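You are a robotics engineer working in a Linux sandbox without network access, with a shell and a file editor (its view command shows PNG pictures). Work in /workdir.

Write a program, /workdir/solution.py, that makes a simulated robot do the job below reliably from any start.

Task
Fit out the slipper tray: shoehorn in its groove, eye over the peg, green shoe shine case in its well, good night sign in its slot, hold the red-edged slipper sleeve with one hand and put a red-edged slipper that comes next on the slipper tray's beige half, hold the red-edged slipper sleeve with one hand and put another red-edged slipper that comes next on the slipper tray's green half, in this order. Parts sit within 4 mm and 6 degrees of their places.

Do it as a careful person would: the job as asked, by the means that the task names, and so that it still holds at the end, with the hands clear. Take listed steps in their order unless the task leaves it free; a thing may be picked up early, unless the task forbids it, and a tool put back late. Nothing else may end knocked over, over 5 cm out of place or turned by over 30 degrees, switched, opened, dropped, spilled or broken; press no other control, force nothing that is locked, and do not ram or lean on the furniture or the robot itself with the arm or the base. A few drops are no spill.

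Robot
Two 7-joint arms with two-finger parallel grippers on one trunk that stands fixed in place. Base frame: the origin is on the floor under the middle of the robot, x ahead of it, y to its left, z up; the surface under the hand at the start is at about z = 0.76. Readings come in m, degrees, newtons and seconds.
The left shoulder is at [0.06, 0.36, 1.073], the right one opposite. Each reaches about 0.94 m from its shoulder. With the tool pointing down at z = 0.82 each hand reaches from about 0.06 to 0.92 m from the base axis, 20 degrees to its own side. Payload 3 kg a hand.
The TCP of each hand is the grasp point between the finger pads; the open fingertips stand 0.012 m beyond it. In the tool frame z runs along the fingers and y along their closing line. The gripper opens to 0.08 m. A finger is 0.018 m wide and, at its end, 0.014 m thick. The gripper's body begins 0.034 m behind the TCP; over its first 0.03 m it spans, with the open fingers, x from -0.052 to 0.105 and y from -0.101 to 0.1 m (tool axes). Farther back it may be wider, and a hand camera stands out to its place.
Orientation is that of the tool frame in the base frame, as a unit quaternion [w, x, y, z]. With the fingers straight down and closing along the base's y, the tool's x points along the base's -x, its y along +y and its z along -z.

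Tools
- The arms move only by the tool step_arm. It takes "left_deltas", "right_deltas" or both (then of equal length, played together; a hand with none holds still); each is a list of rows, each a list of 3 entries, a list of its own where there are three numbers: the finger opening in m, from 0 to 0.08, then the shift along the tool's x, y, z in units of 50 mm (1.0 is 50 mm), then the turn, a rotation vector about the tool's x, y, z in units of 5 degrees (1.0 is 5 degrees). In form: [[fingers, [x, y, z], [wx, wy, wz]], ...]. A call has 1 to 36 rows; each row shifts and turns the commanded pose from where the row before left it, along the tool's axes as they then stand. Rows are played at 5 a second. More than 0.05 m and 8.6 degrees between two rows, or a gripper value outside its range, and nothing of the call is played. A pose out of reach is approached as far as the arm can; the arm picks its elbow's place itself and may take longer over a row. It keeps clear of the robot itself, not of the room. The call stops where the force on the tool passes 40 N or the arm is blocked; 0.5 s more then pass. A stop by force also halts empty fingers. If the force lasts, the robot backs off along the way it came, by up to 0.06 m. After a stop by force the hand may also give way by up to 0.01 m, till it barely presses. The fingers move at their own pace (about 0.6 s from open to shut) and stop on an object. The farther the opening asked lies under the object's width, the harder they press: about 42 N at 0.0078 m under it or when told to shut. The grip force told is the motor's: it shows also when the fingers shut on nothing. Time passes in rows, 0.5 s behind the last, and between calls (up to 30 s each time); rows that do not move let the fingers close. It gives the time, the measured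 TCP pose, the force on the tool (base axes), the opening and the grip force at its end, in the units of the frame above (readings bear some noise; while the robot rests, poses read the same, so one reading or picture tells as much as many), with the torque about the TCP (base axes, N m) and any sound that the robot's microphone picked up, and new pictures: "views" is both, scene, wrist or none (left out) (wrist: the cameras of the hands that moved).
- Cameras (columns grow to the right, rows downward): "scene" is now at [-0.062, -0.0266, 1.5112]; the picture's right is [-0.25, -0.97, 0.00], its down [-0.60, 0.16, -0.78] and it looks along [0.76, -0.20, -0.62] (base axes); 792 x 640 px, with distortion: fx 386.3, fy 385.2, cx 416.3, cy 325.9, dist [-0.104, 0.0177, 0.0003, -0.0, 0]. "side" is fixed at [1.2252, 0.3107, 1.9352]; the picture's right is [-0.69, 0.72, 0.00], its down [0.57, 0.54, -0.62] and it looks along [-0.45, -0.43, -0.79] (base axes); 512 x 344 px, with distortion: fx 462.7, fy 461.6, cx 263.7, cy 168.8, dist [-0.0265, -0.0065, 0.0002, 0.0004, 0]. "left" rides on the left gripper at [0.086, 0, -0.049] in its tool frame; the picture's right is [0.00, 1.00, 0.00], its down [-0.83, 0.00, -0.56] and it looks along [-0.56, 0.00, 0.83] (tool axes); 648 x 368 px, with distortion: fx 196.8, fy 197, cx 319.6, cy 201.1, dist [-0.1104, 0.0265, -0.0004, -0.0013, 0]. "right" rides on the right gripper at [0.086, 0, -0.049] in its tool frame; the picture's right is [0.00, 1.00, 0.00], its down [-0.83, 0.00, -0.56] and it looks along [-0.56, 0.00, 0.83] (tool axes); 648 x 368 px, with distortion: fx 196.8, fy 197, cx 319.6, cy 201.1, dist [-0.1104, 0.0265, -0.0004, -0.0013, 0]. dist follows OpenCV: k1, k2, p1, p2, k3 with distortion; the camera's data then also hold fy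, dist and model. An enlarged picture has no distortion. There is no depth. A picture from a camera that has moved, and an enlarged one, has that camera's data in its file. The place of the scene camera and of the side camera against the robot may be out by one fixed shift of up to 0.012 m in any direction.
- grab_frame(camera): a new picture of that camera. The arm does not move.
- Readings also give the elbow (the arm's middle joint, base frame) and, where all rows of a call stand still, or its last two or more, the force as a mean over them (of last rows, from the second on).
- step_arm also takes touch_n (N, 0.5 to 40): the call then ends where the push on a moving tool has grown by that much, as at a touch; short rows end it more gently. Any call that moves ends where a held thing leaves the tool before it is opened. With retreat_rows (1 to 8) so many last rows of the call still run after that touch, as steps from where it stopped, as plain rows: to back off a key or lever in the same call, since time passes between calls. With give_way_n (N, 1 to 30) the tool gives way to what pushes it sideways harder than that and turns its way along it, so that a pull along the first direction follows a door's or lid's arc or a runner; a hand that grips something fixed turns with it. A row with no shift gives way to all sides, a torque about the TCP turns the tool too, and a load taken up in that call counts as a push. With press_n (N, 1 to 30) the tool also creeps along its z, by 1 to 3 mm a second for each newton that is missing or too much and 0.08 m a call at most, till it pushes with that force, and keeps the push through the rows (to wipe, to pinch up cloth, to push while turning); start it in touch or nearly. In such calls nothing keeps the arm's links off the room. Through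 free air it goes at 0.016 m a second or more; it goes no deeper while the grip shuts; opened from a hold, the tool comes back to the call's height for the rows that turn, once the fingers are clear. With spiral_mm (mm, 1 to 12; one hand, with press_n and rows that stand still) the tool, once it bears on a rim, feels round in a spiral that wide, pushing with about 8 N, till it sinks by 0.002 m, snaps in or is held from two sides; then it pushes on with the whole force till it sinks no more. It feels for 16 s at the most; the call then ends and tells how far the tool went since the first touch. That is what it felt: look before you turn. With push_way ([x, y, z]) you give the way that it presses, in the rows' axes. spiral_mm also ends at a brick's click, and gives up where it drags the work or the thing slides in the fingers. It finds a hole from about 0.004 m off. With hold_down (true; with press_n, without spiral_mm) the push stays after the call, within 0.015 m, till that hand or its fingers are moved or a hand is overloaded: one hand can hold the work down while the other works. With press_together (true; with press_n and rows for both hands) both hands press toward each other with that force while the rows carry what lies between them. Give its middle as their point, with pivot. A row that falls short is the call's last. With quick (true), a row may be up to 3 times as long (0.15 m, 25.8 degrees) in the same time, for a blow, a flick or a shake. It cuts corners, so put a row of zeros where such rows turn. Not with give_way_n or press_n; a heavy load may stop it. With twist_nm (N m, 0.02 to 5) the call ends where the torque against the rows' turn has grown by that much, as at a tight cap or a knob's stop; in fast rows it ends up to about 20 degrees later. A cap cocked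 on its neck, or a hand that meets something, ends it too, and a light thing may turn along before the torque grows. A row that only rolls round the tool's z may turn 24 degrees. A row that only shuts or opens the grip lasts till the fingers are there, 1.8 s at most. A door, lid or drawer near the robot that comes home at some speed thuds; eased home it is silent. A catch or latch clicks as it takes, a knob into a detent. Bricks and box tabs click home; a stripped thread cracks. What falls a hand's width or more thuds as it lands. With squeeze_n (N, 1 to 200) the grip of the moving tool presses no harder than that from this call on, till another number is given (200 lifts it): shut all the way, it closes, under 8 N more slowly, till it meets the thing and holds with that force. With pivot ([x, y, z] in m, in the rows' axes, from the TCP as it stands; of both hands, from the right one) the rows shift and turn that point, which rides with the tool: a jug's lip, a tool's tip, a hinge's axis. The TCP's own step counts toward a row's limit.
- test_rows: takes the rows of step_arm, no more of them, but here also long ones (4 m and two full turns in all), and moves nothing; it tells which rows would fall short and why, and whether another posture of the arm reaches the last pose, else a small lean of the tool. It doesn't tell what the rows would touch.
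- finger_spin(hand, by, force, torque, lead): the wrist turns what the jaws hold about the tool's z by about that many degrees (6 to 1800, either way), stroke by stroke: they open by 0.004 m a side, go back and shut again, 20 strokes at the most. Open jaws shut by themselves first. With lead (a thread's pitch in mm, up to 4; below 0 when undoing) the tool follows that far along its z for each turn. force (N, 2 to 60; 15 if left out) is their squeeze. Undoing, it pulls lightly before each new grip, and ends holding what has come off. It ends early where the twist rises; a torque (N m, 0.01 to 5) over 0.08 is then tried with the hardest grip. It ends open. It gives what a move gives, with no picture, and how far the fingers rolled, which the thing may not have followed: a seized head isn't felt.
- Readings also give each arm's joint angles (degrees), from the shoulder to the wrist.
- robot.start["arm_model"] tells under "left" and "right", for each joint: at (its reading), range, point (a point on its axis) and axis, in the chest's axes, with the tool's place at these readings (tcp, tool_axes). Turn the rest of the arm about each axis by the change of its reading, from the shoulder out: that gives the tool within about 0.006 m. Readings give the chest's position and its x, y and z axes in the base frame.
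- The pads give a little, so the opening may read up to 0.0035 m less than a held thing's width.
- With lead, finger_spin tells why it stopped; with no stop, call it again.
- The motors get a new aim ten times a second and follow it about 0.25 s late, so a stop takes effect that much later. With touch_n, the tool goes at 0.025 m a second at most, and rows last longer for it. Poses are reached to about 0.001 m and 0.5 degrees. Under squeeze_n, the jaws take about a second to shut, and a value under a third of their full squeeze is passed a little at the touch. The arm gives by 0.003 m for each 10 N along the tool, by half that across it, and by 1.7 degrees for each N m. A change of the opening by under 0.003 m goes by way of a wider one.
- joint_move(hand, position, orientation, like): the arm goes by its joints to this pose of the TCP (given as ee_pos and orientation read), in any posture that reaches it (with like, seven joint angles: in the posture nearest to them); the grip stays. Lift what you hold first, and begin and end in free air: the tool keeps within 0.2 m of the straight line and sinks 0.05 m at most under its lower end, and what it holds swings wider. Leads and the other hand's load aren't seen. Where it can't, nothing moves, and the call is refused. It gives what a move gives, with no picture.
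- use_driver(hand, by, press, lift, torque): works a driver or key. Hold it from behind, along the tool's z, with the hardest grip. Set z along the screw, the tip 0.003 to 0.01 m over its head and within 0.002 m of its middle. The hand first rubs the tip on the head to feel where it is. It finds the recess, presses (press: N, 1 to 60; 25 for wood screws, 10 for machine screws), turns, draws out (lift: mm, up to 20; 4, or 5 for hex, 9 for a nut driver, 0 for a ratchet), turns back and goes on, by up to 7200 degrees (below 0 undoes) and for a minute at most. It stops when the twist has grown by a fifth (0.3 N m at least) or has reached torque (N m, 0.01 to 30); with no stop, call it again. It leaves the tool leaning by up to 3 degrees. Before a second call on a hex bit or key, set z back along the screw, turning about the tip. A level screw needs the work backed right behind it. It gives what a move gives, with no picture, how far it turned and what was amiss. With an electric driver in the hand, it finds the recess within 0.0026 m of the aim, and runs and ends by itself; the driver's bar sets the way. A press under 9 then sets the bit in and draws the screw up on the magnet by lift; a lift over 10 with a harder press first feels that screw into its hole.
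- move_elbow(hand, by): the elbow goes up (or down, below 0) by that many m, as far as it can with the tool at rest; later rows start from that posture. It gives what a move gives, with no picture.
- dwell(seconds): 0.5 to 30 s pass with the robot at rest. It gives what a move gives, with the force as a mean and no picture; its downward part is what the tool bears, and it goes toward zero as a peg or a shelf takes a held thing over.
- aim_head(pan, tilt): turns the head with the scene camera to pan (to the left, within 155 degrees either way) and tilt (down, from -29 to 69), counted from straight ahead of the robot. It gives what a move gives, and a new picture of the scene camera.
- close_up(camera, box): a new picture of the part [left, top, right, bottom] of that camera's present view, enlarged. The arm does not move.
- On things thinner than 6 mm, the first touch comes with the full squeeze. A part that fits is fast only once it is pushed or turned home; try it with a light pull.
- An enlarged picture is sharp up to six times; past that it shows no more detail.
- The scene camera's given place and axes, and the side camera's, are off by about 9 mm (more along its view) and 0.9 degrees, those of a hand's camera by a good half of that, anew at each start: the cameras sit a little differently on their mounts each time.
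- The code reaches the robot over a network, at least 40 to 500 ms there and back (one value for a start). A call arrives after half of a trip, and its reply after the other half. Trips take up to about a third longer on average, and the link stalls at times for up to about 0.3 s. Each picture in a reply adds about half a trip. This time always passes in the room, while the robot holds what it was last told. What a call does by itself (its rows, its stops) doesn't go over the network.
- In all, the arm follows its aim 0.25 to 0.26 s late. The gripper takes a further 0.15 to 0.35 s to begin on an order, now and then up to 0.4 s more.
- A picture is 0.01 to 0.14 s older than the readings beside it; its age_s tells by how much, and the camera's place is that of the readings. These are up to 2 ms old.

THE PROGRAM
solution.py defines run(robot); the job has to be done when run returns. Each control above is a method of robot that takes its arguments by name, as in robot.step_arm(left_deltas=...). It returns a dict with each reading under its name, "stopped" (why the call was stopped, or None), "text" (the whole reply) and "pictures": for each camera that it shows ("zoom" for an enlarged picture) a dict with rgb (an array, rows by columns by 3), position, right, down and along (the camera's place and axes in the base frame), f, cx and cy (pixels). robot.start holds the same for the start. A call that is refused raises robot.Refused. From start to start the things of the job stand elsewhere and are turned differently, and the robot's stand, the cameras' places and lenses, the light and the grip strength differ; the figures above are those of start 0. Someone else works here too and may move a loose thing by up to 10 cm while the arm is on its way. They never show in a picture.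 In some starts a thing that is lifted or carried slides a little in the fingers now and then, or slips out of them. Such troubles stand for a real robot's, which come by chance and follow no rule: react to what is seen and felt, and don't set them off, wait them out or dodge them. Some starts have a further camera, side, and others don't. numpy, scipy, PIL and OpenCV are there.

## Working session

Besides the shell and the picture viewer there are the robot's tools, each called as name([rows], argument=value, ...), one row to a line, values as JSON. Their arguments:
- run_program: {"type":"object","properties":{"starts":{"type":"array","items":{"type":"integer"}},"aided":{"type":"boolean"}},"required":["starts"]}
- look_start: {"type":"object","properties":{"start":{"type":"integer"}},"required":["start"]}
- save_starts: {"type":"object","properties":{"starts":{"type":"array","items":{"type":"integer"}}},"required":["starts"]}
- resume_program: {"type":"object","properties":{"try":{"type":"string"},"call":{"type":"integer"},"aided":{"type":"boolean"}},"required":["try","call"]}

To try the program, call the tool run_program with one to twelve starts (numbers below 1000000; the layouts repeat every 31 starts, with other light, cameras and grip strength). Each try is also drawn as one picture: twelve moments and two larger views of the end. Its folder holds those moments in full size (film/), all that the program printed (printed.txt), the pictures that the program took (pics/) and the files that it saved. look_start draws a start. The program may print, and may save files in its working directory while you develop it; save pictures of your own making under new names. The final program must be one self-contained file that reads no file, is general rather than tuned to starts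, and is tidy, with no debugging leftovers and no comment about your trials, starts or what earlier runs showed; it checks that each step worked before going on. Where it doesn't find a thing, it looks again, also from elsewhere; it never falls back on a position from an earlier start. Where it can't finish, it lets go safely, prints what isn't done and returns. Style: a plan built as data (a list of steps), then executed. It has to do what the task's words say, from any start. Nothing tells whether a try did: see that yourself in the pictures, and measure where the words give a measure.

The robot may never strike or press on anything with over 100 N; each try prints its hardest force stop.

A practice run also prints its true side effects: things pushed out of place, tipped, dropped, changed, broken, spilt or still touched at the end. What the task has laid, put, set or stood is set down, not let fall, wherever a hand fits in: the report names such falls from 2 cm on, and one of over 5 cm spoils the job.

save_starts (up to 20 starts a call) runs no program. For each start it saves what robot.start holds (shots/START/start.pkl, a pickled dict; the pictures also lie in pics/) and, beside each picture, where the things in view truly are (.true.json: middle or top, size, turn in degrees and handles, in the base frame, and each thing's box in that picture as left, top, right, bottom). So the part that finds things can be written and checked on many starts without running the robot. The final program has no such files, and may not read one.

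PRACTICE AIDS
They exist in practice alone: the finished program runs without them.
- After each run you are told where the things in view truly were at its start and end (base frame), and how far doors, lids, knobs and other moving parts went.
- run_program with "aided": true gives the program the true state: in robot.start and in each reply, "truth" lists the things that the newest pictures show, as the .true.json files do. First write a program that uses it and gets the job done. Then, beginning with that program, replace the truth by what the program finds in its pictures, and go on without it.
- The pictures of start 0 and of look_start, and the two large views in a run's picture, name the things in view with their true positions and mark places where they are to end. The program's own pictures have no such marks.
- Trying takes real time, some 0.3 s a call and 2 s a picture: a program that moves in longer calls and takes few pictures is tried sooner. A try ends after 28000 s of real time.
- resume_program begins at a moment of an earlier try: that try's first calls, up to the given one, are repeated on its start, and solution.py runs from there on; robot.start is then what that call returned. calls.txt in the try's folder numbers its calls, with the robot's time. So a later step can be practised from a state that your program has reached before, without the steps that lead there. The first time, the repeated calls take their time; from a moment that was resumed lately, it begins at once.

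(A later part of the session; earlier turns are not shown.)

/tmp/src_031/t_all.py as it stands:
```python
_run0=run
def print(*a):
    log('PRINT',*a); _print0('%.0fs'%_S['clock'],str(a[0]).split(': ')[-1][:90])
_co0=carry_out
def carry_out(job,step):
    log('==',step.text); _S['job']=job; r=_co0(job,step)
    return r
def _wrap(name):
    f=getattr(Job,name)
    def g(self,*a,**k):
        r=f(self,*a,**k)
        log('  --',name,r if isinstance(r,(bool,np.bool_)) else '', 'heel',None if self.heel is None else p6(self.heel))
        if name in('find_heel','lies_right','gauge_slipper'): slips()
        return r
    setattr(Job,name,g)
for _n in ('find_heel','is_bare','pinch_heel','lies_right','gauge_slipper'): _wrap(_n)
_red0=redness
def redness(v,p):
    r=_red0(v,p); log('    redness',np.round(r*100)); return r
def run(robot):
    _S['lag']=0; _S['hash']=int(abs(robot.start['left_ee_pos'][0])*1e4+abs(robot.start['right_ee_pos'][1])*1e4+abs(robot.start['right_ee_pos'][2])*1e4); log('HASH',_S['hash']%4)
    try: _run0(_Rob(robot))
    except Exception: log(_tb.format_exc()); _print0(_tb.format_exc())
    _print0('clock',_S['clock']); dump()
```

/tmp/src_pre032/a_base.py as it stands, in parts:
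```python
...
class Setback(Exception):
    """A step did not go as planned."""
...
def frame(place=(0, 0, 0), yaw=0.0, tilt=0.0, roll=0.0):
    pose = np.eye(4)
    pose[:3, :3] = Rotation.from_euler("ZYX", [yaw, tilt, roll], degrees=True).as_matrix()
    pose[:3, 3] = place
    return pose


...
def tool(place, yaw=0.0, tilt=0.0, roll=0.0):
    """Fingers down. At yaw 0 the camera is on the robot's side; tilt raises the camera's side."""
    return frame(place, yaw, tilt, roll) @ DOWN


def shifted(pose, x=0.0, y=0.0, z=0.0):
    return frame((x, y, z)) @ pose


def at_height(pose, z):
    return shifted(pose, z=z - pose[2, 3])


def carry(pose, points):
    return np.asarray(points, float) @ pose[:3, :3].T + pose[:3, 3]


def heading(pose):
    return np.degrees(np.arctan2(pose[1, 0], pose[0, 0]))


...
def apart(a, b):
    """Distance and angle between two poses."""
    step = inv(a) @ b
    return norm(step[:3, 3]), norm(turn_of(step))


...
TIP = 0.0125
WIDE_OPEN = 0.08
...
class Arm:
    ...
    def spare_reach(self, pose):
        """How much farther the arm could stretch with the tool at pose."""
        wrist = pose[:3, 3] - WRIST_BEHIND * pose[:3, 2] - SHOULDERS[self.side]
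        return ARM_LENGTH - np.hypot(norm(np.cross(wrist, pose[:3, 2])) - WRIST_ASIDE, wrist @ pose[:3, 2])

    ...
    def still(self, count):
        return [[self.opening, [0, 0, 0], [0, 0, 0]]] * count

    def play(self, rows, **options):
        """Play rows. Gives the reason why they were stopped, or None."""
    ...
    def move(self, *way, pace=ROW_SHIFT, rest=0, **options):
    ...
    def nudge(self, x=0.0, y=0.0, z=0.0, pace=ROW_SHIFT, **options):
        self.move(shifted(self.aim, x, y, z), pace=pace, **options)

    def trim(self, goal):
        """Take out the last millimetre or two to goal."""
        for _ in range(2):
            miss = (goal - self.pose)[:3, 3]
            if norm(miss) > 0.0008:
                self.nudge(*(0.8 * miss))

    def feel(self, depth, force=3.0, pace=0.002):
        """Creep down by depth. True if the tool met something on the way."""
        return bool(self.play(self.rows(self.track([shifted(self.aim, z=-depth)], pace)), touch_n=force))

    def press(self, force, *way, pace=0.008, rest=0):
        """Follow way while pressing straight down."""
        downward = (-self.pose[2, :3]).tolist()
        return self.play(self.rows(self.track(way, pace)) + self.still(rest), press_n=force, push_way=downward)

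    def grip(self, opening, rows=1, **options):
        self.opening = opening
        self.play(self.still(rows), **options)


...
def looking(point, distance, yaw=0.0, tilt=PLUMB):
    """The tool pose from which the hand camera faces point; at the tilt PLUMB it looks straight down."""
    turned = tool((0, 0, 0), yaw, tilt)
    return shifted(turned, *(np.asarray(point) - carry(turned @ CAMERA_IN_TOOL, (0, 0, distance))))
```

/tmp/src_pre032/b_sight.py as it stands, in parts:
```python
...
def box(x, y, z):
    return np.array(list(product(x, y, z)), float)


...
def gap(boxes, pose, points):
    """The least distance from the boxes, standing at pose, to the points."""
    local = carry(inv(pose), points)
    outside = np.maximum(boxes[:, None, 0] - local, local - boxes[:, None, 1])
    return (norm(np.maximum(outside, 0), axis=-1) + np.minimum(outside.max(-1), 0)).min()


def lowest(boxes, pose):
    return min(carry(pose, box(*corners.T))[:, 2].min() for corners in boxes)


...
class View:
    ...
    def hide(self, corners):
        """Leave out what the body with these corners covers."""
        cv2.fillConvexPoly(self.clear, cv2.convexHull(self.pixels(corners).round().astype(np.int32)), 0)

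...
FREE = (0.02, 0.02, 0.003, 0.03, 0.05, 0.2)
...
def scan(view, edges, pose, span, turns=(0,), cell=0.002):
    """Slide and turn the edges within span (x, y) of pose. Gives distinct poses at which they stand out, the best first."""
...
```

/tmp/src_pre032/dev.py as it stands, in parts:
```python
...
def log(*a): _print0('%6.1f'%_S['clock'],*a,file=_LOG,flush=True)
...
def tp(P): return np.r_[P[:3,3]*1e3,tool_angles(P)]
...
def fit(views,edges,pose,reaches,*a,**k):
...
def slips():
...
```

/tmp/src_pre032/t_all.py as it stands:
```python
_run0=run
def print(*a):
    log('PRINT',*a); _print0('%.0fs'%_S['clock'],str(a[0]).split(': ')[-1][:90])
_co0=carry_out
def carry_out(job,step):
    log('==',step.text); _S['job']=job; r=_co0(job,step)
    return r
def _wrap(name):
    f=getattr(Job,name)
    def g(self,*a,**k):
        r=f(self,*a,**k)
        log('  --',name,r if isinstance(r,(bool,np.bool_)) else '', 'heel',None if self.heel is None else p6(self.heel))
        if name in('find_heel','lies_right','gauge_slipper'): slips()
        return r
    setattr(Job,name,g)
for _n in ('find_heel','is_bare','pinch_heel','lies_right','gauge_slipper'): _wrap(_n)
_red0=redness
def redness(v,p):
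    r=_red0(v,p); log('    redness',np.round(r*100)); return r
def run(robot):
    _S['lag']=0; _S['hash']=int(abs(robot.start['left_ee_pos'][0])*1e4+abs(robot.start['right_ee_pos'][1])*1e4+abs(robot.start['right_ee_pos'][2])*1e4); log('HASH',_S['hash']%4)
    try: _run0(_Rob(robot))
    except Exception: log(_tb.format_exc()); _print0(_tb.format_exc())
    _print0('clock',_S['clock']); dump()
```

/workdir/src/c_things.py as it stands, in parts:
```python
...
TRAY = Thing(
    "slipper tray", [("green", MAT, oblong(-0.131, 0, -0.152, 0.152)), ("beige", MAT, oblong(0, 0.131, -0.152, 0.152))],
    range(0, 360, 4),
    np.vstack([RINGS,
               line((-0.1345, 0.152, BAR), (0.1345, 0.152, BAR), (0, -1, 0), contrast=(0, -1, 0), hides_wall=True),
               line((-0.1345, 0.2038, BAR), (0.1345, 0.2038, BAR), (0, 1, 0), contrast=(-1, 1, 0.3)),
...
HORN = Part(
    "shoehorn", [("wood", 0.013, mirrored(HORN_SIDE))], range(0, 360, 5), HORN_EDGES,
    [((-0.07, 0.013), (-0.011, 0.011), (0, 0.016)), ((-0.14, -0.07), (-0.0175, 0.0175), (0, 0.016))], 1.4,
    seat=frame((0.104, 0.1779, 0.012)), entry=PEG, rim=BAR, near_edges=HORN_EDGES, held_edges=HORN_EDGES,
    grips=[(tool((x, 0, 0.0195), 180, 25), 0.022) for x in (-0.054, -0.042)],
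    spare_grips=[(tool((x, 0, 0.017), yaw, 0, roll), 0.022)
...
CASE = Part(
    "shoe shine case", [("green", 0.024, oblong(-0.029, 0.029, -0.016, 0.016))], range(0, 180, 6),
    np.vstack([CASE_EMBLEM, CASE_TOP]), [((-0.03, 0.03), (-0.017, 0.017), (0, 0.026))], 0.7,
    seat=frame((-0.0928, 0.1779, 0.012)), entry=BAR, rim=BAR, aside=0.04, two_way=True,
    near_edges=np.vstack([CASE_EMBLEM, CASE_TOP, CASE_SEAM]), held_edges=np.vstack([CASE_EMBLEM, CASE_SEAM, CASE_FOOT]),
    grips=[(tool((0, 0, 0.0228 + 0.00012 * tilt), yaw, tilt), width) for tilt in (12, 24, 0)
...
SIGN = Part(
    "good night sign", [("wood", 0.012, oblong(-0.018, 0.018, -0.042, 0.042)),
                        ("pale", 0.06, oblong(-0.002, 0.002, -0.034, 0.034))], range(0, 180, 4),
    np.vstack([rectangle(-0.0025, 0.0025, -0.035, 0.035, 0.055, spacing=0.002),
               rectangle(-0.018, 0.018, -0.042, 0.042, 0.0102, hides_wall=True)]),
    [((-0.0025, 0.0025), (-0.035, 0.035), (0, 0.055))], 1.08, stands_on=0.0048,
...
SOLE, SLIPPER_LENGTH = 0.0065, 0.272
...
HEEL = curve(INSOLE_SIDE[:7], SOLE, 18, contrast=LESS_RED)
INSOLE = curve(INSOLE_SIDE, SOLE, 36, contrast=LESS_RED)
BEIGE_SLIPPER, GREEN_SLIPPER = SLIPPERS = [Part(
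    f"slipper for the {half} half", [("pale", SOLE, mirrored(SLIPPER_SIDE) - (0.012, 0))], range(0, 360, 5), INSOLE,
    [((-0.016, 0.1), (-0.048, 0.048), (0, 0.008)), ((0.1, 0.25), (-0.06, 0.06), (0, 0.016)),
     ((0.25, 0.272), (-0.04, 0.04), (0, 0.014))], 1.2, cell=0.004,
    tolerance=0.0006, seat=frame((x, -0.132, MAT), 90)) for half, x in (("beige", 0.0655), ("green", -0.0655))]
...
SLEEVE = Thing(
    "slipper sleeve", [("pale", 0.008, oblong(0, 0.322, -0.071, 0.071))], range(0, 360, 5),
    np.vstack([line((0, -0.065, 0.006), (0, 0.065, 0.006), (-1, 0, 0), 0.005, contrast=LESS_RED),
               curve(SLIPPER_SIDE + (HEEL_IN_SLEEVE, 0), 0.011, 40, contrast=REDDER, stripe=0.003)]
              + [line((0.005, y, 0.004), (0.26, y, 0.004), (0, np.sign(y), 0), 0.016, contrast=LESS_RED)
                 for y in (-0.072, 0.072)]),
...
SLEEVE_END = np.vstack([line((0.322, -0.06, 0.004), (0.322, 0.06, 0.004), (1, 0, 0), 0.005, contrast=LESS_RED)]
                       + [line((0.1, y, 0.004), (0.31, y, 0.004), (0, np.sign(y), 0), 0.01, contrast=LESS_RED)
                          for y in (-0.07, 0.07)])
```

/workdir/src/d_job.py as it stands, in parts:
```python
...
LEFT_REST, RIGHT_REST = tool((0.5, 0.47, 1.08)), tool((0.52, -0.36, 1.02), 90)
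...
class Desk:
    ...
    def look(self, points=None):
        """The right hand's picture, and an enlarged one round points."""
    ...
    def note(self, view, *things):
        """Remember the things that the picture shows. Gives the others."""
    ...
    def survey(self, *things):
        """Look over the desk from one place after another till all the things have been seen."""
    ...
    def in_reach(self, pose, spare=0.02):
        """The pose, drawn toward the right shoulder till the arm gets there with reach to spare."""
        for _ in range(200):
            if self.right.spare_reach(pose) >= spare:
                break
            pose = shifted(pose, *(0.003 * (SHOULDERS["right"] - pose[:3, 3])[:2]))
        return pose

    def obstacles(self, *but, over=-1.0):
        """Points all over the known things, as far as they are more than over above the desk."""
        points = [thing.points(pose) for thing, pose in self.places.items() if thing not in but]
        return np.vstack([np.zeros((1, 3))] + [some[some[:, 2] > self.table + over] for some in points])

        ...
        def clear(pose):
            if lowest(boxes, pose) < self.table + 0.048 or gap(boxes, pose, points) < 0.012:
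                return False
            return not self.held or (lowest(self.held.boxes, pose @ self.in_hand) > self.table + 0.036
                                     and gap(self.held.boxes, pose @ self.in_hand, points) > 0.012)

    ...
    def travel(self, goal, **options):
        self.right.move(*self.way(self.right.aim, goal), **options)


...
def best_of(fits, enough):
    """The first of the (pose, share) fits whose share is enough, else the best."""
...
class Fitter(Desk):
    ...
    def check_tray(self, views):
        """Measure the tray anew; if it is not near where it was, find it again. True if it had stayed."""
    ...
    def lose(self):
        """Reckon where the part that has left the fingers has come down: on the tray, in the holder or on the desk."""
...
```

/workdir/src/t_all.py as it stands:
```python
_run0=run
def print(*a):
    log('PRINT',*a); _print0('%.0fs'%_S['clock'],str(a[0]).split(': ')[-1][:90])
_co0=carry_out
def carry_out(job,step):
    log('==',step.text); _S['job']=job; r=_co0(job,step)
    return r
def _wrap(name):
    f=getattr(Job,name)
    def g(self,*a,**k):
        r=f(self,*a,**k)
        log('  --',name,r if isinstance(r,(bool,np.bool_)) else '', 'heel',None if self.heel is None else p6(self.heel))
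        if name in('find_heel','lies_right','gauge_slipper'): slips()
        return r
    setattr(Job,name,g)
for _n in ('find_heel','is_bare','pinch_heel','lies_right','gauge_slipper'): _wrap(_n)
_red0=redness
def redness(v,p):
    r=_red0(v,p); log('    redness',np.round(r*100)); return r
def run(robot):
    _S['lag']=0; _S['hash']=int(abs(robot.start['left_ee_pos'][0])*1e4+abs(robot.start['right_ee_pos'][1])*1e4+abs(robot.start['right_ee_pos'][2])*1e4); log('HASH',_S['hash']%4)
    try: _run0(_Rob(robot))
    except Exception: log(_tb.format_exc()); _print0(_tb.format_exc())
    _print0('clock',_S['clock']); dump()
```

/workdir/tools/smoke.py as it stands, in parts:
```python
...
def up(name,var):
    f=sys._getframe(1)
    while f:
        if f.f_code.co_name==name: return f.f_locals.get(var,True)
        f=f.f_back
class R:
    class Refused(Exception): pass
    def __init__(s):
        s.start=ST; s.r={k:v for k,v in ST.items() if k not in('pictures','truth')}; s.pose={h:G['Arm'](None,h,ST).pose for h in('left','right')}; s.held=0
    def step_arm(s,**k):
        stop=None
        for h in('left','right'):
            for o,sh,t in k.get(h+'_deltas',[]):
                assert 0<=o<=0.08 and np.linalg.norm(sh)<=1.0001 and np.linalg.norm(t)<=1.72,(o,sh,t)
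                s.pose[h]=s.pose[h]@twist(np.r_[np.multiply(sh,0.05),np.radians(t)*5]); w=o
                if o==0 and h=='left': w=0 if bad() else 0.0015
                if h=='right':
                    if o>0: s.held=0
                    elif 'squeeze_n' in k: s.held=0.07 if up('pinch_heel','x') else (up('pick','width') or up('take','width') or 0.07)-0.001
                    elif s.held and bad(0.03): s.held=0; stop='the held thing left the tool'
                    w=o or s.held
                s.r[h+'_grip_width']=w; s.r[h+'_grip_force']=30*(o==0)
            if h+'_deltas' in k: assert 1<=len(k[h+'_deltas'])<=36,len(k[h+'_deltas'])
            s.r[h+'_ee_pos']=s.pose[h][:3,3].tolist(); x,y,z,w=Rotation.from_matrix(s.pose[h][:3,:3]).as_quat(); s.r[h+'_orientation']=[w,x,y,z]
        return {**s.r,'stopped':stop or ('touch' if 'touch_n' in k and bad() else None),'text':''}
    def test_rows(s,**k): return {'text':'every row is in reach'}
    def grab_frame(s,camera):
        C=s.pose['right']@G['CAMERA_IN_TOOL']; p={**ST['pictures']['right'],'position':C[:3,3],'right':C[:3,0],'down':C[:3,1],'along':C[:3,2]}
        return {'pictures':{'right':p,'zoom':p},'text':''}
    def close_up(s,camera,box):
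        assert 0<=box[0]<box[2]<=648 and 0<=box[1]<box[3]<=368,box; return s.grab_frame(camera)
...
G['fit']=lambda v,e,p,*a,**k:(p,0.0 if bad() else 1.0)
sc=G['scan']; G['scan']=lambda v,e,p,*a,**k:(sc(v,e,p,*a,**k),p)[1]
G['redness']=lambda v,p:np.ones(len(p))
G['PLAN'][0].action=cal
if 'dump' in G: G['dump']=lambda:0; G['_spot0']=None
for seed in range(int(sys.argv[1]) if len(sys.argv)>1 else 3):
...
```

```bash
cd /workdir && cat > src/e_slippers.py <<'EOF'


# ---------------------------------------------------------------- the slippers

# In the sleeve's frame: where its film is pinched, and where that pinch is then held,
# raised to make the mouth gape and drawn back to make room in front of it.
FILM_PINCH = tool((0.284, 0, 0.045), 180)
FILM_HELD = tool((0.354, 0, 0.11), 180)
MOUTH_ROOM = np.array([[(0.002, -0.06, 0), (0.12, 0.06, 0.1)]])
HEEL_INSIDE, HEEL_OUTSIDE, TOE_OUTSIDE, MOUTH = 0.12, 0.035, 0.03, 0.085

# The fingertips' way onto a heel, as (ahead, height): through the open air, or low under the lip of the film and then up.
ONTO_BARE_HEEL = [(-0.065, 0.038), (0.014, 0.038)]
ONTO_COVERED_HEEL = [(-0.075, 0.021), (-0.03, 0.021), (-0.018, 0.034), (0.014, 0.034)]

HEEL_GRIP, HEEL_SQUEEZE = tool((0.004, 0, TIP)), 16
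BESIDE_HEEL = box((0.004, 0.01, 0.016), (-0.052, 0.052), (0,))
SAGGING = (0.01, 0.01, 0.0005, 0.005, 0.05, 0.2)
LYING = (0.01, 0.01, 0.01, 0.03, 0.1, 0.2)

# A slipper swings in the grip on its heel, so it is led with its toe trailing. A station of that way is
# (ahead, aside, turn, slope): the toe's place and the slipper's turn, counted from its seat, and how steep it stands.
STEEP, SHALLOW = 40, 18


def stations_between(start, goal, pace):
    leg = np.subtract(goal, start)
    count = int(max(norm(leg[:2]) / pace, abs(leg[2:]).max() / 8)) + 1
    return list(np.linspace(start, goal, count + 1)[1:])


class Job(Fitter):
    """Also lays out the slippers."""

    def __init__(self, robot):
        super().__init__(robot)
        self.sleeve_home, self.sleeve_stand, self.heel = None, None, None

    def find_sleeve(self):
        """Look down on the sleeve. Once it has been handled, only its closed end is as it was."""
        for _ in range(2):
            self.travel(self.in_reach(self.places[SLEEVE] @ tool((0.03, 0, 0.2), 180, 42)), rest=1)
            view = self.look()[0]
            if not self.note(view, SLEEVE):
                return view
            if self.sleeve_home is not None:
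                self.places[SLEEVE] = scan(view, SLEEVE_END, self.sleeve_home, (0.12, 0.08), range(-20, 21, 4), cell=0.003)[0]
                return view
            self.survey(SLEEVE)
        raise Setback("the slipper sleeve cannot be made out")

    def pinch_film(self):
        """Press the left fingertips on the film and gather a fold."""
        arm = self.left
        arm.feel(0.035, pace=0.004)
        arm.press(6, rest=4)
        arm.opening = 0.0
        arm.press(6, rest=6)

    def hold_sleeve(self):
        """Pinch the sleeve's closed end with the left hand and raise it."""
        arm = self.left
        arm.opening, self.right.opening = 0.03, 0.0
        if arm.pose[2, 3] < LEFT_REST[2, 3] - 0.01:
            arm.move(at_height(arm.aim, self.table + 0.2), LEFT_REST)
        before = self.find_sleeve()
        sleeve = self.places[SLEEVE]
        arm.move(shifted(sleeve @ FILM_PINCH, z=0.1), sleeve @ FILM_PINCH, rest=2)
        (was, _), (now, share) = (fit([view], SLEEVE.edges, sleeve, (0.008, 0.004, 0.002), tolerance=SLEEVE.tolerance)
                                  for view in (before, self.look()[0]))
        if apart(now, was)[0] > 0.01 or (share < 0.4 and self.sleeve_home is None):
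            raise Setback("the slipper sleeve does not lie where it was seen")
        self.pinch_film()
        self.check_hold()
        if self.sleeve_home is None:
            self.sleeve_home = sleeve
            for back in np.arange(0, 0.1, 0.005):
                self.sleeve_stand = sleeve @ frame((back, 0, 0))
                if gap(MOUTH_ROOM, self.sleeve_stand, self.obstacles(SLEEVE)) > 0:
                    break
            self.heel = self.sleeve_stand @ frame((HEEL_INSIDE, 0, 0))
        goal = self.sleeve_stand @ FILM_HELD
        arm.move(at_height(shifted(arm.aim, *0.3 * (goal - arm.aim)[:3, 3]), goal[2, 3]), goal, pace=0.015)
        self.places[SLEEVE] = goal @ inv(at_height(FILM_PINCH, FILM_HELD[2, 3]))
        self.check_hold()

    def check_hold(self):
        if not self.left.holds:
            raise Setback("the sleeve is not in the left hand")

    def in_sleeve(self, pose):
        """How far along the sleeve a pose lies, if it is in line with it; else far ahead of it."""
        along, across, _ = (inv(self.sleeve_stand) @ pose)[:3, 3]
        return along if abs(across) < 0.08 else -1.0

    def heel_guesses(self, slipper):
        yield self.heel
        try:
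            self.survey(slipper)
            yield self.places.pop(slipper)
        except Setback:
            pass
        for along in (0.08, -0.04, -0.16):
            yield self.sleeve_stand @ frame((along, 0, 0))

    def find_heel(self, slipper):
        """Look down on the heel of the next slipper, first where it is expected. Gives the pictures."""
        self.right.opening = 0.0
        for guess in self.heel_guesses(slipper):
            guess = frame((*guess[:2, 3], self.table + SOLE / 2), heading(guess))
            self.travel(self.in_reach(guess @ tool((-0.05, 0, 0.11), 180, 30)), rest=1)
            views = self.look(carry(guess, box((-0.05, 0.09), (-0.06, 0.06), (0,))))
            pose, share = best_of((fit(views, HEEL, pose, (0.004, 0.002), SAGGING, slipper.tolerance)
                                   for pose in scan(views[0], HEEL, guess, (0.08, 0.06), range(-24, 25, 6))[:3]), 0.7)
            if share > 0.7:
                self.heel = frame(pose[:3, 3], heading(pose))
                return views
        raise Setback("no slipper's heel is to be seen")

    def is_bare(self, view):
        """Whether the heel lies clear of the film, with room for the fingers beside it."""
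        beside = np.median(redness(view, carry(at_height(self.heel, self.table), BESIDE_HEEL)).reshape(-1, 2), axis=0)
        return self.in_sleeve(self.heel) < (0.06 if beside.min() > 0.3 else 0.0)

    def drag_heel(self):
        """Reach into the sleeve's mouth, press on the heel with shut fingers and draw it out."""
        arm, depth = self.right, self.in_sleeve(self.heel)
        heel = frame((*self.heel[:2, 3], self.table), heading(self.sleeve_stand))
        drag = -max(depth - HEEL_OUTSIDE, 0.02) * heel[:3, 0]
        first, *rest = (heel @ tool((ahead, 0, height), 180, 30)
                        for ahead, height in (ONTO_COVERED_HEEL if depth > MOUTH else ONTO_BARE_HEEL))
        arm.move(at_height(first, self.table + 0.04), first)
        arm.move(*rest, pace=0.008)
        arm.feel(0.025, force=2)
        arm.press(7, rest=4)
        on_heel = arm.pose[2, 3]
        arm.press(7, shifted(arm.aim, *drag), pace=0.006)
        if arm.pose[2, 3] > on_heel - 0.006:
            self.heel = shifted(heel, *drag)
        arm.nudge(*heel[:3, :3] @ (-0.01, 0, 0.02), pace=0.01)
        self.check_hold()

    def pinch_heel(self, slipper, views):
        """Take the heel by its sides, low enough to hold it and high enough to miss what lies under it.
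        The fingers barely span it, so they come down behind it and slide on."""
        arm, behind = self.right, shifted(HEEL_GRIP, x=-0.01, z=-0.001)
        arm.opening = WIDE_OPEN
        self.travel(self.in_reach(self.heel @ shifted(behind, z=0.05), spare=0.004), rest=1)
        views = views + self.look(carry(self.heel, HEEL[:, :3]))
        pose, share = fit(views, HEEL, self.heel, (0.005, 0.003, 0.0015), LYING, tolerance=0.0004)
        if share < 0.6:
            raise Setback("the heel does not stay where it is seen")
        self.heel = frame((*pose[:2, 3], max(pose[2, 3], self.table)), heading(pose))
        above = self.heel @ shifted(behind, z=0.011)
        arm.move(above, pace=0.02)
        arm.trim(above)
        touched = arm.feel(0.011, pace=0.0015)
        if arm.pose[2, 3] > above[2, 3] - 0.0075:
            raise Setback("the fingers met something on their way down to the heel")
        arm.move(at_height(self.heel @ HEEL_GRIP, arm.aim[2, 3] + 0.0004 * touched), pace=0.004)
        arm.grip(0.0, rows=4, squeeze_n=HEEL_SQUEEZE)
        if not 0.062 < arm.width < 0.0785:
            raise Setback("the fingers did not close on the heel")
        self.held, self.in_hand = slipper, inv(at_height(HEEL_GRIP, arm.pose[2, 3] - self.heel[2, 3]))

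    def station(self):
        """The station at which the held slipper is."""
        heel = inv(self.places[TRAY] @ self.held.seat) @ self.right.pose @ self.in_hand
        slope = np.degrees(np.arcsin(min(heel[2, 3] / SLIPPER_LENGTH, 1)))
        toe = carry(frame(heel[:3, 3], heading(heel), slope), (SLIPPER_LENGTH, 0, 0))
        return np.array([toe[0] - SLIPPER_LENGTH, toe[1], heading(heel), slope])

    def slipper_at(self, station):
        ahead, aside, turn, slope = station
        toe = self.places[TRAY] @ self.held.seat @ frame((SLIPPER_LENGTH + ahead, aside, 0), turn, slope)
        return toe @ frame((-SLIPPER_LENGTH, 0, 0))

    def lead(self, *stations, pace=0.02):
        """Lead the held slipper through the stations, with the hand tilted half as much as the slipper."""
        way = [station for leg in zip((self.station(), *stations), stations) for station in stations_between(*leg, 3 * pace)]
        self.right.move(*(self.in_reach(self.slipper_at(station) @ frame(tilt=-station[3] / 2) @ inv(self.in_hand), 0.006)
                          for station in way), pace=pace)

    def draw_out(self):
        """Raise the heel, going backward till the toe has left the sleeve."""
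        start = self.station()
        inside = max(self.in_sleeve(self.slipper_at(start)) + SLIPPER_LENGTH - TOE_OUTSIDE - 0.025, 0)

        def backed(distance, slope):
            return np.r_[start[:2] - distance * frame(yaw=start[2])[:2, 0], start[2], slope]

        for distance, slope, pace in ((0.01, start[3] + 3.5, 0.008), (0.01 + 0.45 * inside, 13, 0.015)):
            self.lead(backed(distance, slope), pace=pace)
            if inside:
                self.check_hold()
        self.lead(backed(0.01 + inside, 26), backed(0.025 + inside, STEEP), pace=0.015)

    def route(self):
        """The shortest way for the toe round what stands on the desk: aside, back, and across to its half."""
        start, points = self.station(), self.obstacles(SLEEVE, *SLIPPERS, over=0.012)
        ways = [np.array([start, (start[0], aside, 0, STEEP), (ahead, aside, 0, STEEP), (ahead, 0, 0, STEEP)])
                for aside, ahead in product(start[1] + np.arange(0, 0.15, 0.015), -np.arange(0.015, 0.2, 0.015))]
        ways.sort(key=lambda way: abs(np.diff(way[:, :2], axis=0)).sum() - way[-1, 0])

        def room(way):
            stations = [station for leg in zip(way, way[1:]) for station in stations_between(*leg, 0.015)]
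            return min(gap(self.held.boxes, self.slipper_at(station), points) for station in stations)

        return best_of(((way[1:], room(way)) for way in ways), 0.009)[0]

    def over_half(self, height):
        """The tool pose that has the held heel over its place, leaning no more than the reach asks for."""
        for roll in range(0, -10, -1):
            pose = self.places[TRAY] @ self.held.seat @ frame((0, 0, height), roll=roll) @ inv(self.in_hand)
            if self.right.spare_reach(pose) > 0.008:
                break
        return pose

    def bring_to_half(self):
        """Lead the slipper onto its half of the mat, lower it and slide it forward."""
        *way, last = self.route()
        self.lead(*way, last)
        self.lead((last[0] - 0.01, 0, 0, SHALLOW), (-0.005, 0, 0, 3), pace=0.015)

    def put_down(self, depth):
        """Lower what the right hand holds till it rests, and let go."""
        arm = self.right
        arm.feel(depth, force=2, pace=0.0015 if depth < 0.02 else 0.004)
        if self.held in SLIPPERS:
            self.heel, self.held = arm.pose @ self.in_hand, None
            arm.grip(WIDE_OPEN, rows=3)
            arm.nudge(*self.heel[:3, :3] @ (-0.008, 0, 0.002), pace=0.004)
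        else:
            arm.grip(min(arm.width + 0.014, WIDE_OPEN), rows=3)
            self.lose()
        arm.nudge(z=0.05, pace=0.02)

    def lies_right(self, slipper):
        seat = self.places[TRAY] @ slipper.seat
        self.travel(self.in_reach(looking(carry(seat, (0.1, 0, 0)), 0.24, 90, 20)), rest=1)
        views = self.look(carry(seat, INSOLE[:, :3]))
        laid = frame((*self.heel[:2, 3], seat[2, 3]), heading(self.heel))
        self.heel, share = best_of((fit(views, INSOLE, laid @ frame(yaw=turn), (0.008, 0.004, 0.002), FREE, slipper.tolerance)
                                    for turn in (0, 6, -6)), 0.75)
        for view, corners in product(views, slipper.corners(self.heel)):
            view.hide(corners)
        self.check_tray(views)
        off = inv(self.places[TRAY] @ slipper.seat) @ self.heel
        return share > 0.6 and norm(carry(off, (0.13, 0, 0))[:2] - (0.13, 0)) < 0.004 and abs(heading(off)) < 4

    def lay_slipper(self, slipper):
        if not self.left.holds:
            self.hold_sleeve()
        for _ in range(4):
            views = self.find_heel(slipper)
            if self.is_bare(views[0]):
                break
            self.drag_heel()
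        else:
            raise Setback("the heel does not come out of the sleeve")
        self.pinch_heel(slipper, views)
        if np.all(np.less(apart(self.heel, self.places[TRAY] @ slipper.seat), (0.04, 20))):
            self.right.nudge(z=0.01, pace=0.005)
        else:
            self.draw_out()
            self.bring_to_half()
        self.right.move(self.over_half(0.005), pace=0.004)
        self.right.trim(self.over_half(0.005))
        self.put_down(0.006)
        if not self.lies_right(slipper):
            raise Setback(f"the {slipper.name} does not lie right")
        self.places[slipper] = self.heel
        self.in_tray.add(slipper)
        self.heel = self.sleeve_stand @ frame((0.07, 0, 0))

    def return_sleeve(self):
        """Lay the sleeve down where it was."""
        arm = self.left
        if arm.holds:
            arm.move(at_height(self.sleeve_home @ FILM_PINCH, arm.aim[2, 3]), self.sleeve_home @ FILM_PINCH, pace=0.015)
            arm.feel(0.026, pace=0.004)
        arm.grip(0.04, rows=3)
        arm.move(at_height(arm.aim, LEFT_REST[2, 3]), pace=0.03)

    def regroup(self):
        """After a setback: note what the right hand has lost, lay down a slipper that it still has, and get it clear."""
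        arm = self.right
        if self.held in SLIPPERS:
            flat = self.station() * (1, 1, 1, 0)
            if arm.holds:
                self.lead(flat + (-0.01, 0, 0, 3), pace=0.015)
                self.put_down(0.022)
            else:
                self.heel, self.held = self.slipper_at(flat), None
        if self.held and not arm.holds:
            self.lose()
        if not self.held:
            if arm.opening == 0 and arm.width > 0.0007:
                arm.grip(min(arm.width + 0.014, WIDE_OPEN), rows=3)
            arm.move(at_height(arm.aim, max(arm.aim[2, 3], self.table + 0.09)), pace=0.02)

    def withdraw(self):
        """Let go of everything and bring both hands clear."""
        self.regroup()
        if self.held:
            self.put_down(lowest(self.held.boxes, self.right.pose @ self.in_hand) - self.table + 0.005)
        self.return_sleeve()
        self.travel(RIGHT_REST)


# ---------------------------------------------------------------- the plan

@dataclass
class Step:
    text: str
    action: callable
    arguments: tuple = ()
    tries: int = 5


PLAN = [
    Step("find the slipper tray", Job.calibrate, tries=3),
    Step("find the shoehorn, the case, the sign and the sleeve", Job.find_things, tries=2),
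    Step("put the shoehorn in its groove, eye over the peg", Job.fit_part, (HORN,)),
    Step("put the shoe shine case in its well", Job.fit_part, (CASE,)),
    Step("put the good night sign in its slot", Job.fit_part, (SIGN,)),
    Step("hold the sleeve and put a slipper on the beige half", Job.lay_slipper, (BEIGE_SLIPPER,), tries=6),
    Step("hold the sleeve and put a slipper on the green half", Job.lay_slipper, (GREEN_SLIPPER,), tries=6),
]


def carry_out(job, step):
    """Try the step till it has worked. False if it never does."""
    for attempt in range(step.tries):
        try:
            if attempt:
                job.regroup()
            step.action(job, *step.arguments)
            return True
        except (Setback, job.robot.Refused) as setback:
            print(f"{step.text}: {setback}")
    return False


def run(robot):
    job = Job(robot)
    for number, step in enumerate(PLAN):
        if not carry_out(job, step):
            print("Not done:", "; ".join(rest.text for rest in PLAN[number:]))
            break
    else:
        print("The slipper tray is fitted out.")
    carry_out(job, Step("bring the hands clear", Job.withdraw, tries=3))
EOF
python3 - <<'EOF'
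p='/workdir/src/t_all.py'; s=open(p).read()
s=s.replace("('find_heel','lies_right','gauge_slipper')","('find_heel','lies_right')").replace("('find_heel','is_bare','pinch_heel','lies_right','gauge_slipper')","('find_heel','is_bare','pinch_heel','lies_right')")
open(p,'w').write(s)
p='/workdir/tools/smoke.py'; s=open(p).read()
s=s.replace("(sc(v,e,p,*a,**k),p)[1]","(sc(v,e,p,*a,**k),[p])[1]")
s=s.replace("class R:\n","class R:\n    fake=True\n")
s=s.replace("if 'dump' in G:","G['_FAKE']=True\nif 'dump' in G:")
s=s.replace("elif 'squeeze_n' in k: s.held=0.07 if up('pinch_heel','x') else (up('pick','width') or up('take','width') or 0.07)-0.001","elif 'squeeze_n' in k: s.held=0.07 if up('pinch_heel','x') else (up('pick','width') or 0.07)-0.001")
open(p,'w').write(s)
EOF
cat > src/t_var.py <<'EOF'
def _pinch(self):
    arm=self.left; soft=_S['hash']%2
    arm.feel(0.035,pace=0.004); arm.press(6,rest=4); t=_S['clock']
    arm.opening=0.0
    if soft: arm.play(arm.still(8),press_n=6,push_way=(-arm.pose[2,:3]).tolist(),squeeze_n=30)
    else: arm.press(6,rest=6)
    log('PINCH','soft' if soft else 'full','t%.1f w%.1f g%.0f'%(_S['clock']-t,arm.width*1e3,arm.squeeze))
Job.pinch_film=_pinch
def _peek(self,tag):
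    if '_FAKE' in globals(): return
    self.robot.grab_frame(camera='scene'); log('PEEK',tag,tp(self.right.pose),'w%.1f'%(self.right.width*1e3),'station',self.station()*(1e3,1e3,1,1)); slips()
_ro0=Job.route
def _ro(self):
    _peek(self,'out'); w=_ro0(self); log('ROUTE',np.round(w*(1e3,1e3,1,1)).astype(int).tolist()); return w
Job.route=_ro
def _bth(self):
    *way,last=self.route()
    self.lead(*way,last); _peek(self,'across')
    self.lead((last[0]-0.01,0,0,SHALLOW),(-0.005,0,0,3),pace=0.015)
Job.bring_to_half=_bth
_ph0=Job.pinch_heel
def _ph(self,*a):
    global HEEL_SQUEEZE
    HEEL_SQUEEZE=(14,20)[_S['hash']//2%2]; return _ph0(self,*a)
Job.pinch_heel=_ph
EOF
time N=6 tools/b.sh dev.py t_all.py t_var.py; grep -E "ROUTE" /tmp/log.txt | head
```

```text
0 2 ['0s The slipper tray is fitted out.', 'clock 0.0']
1 2 ['0s The slipper tray is fitted out.']
2 5 ['0s The slipper tray is fitted out.']
3 8 ['0s The slipper tray is fitted out.']
4 8 ['0s The slipper tray is fitted out.']
5 8 ['0s The slipper tray is fitted out.']
1554 solution.py
   0.0 ROUTE [[130, 321, 0, 40], [-45, 321, 0, 40], [-45, 0, 0, 40]]
   0.0 ROUTE [[130, 191, 0, 40], [-45, 191, 0, 40], [-45, 0, 0, 40]]
   0.0 ROUTE [[-115, 10, 0, 40], [-30, 10, 0, 40], [-30, 0, 0, 40]]
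   0.0 ROUTE [[130, 190, 0, 40], [-45, 190, 0, 40], [-45, 0, 0, 40]]
   0.0 ROUTE [[130, 322, 0, 40], [-45, 322, 0, 40], [-45, 0, 0, 40]]
   0.0 ROUTE [[130, 191, 0, 40], [-45, 191, 0, 40], [-45, 0, 0, 40]]
   0.0 ROUTE [[-70, 0, 0, 40], [-15, 0, 0, 40], [-15, 0, 0, 40]]
   0.0 ROUTE [[-115, 10, 0, 40], [-45, 10, 0, 40], [-45, 0, 0, 40]]
   0.0 ROUTE [[-115, 10, 0, 40], [-30, 10, 0, 40], [-30, 0, 0, 40]]
   0.0 ROUTE [[130, 190, 0, 40], [-45, 190, 0, 40], [-45, 0, 0, 40]]
real	0m29.658s
user	0m29.207s
sys	0m2.232s
```

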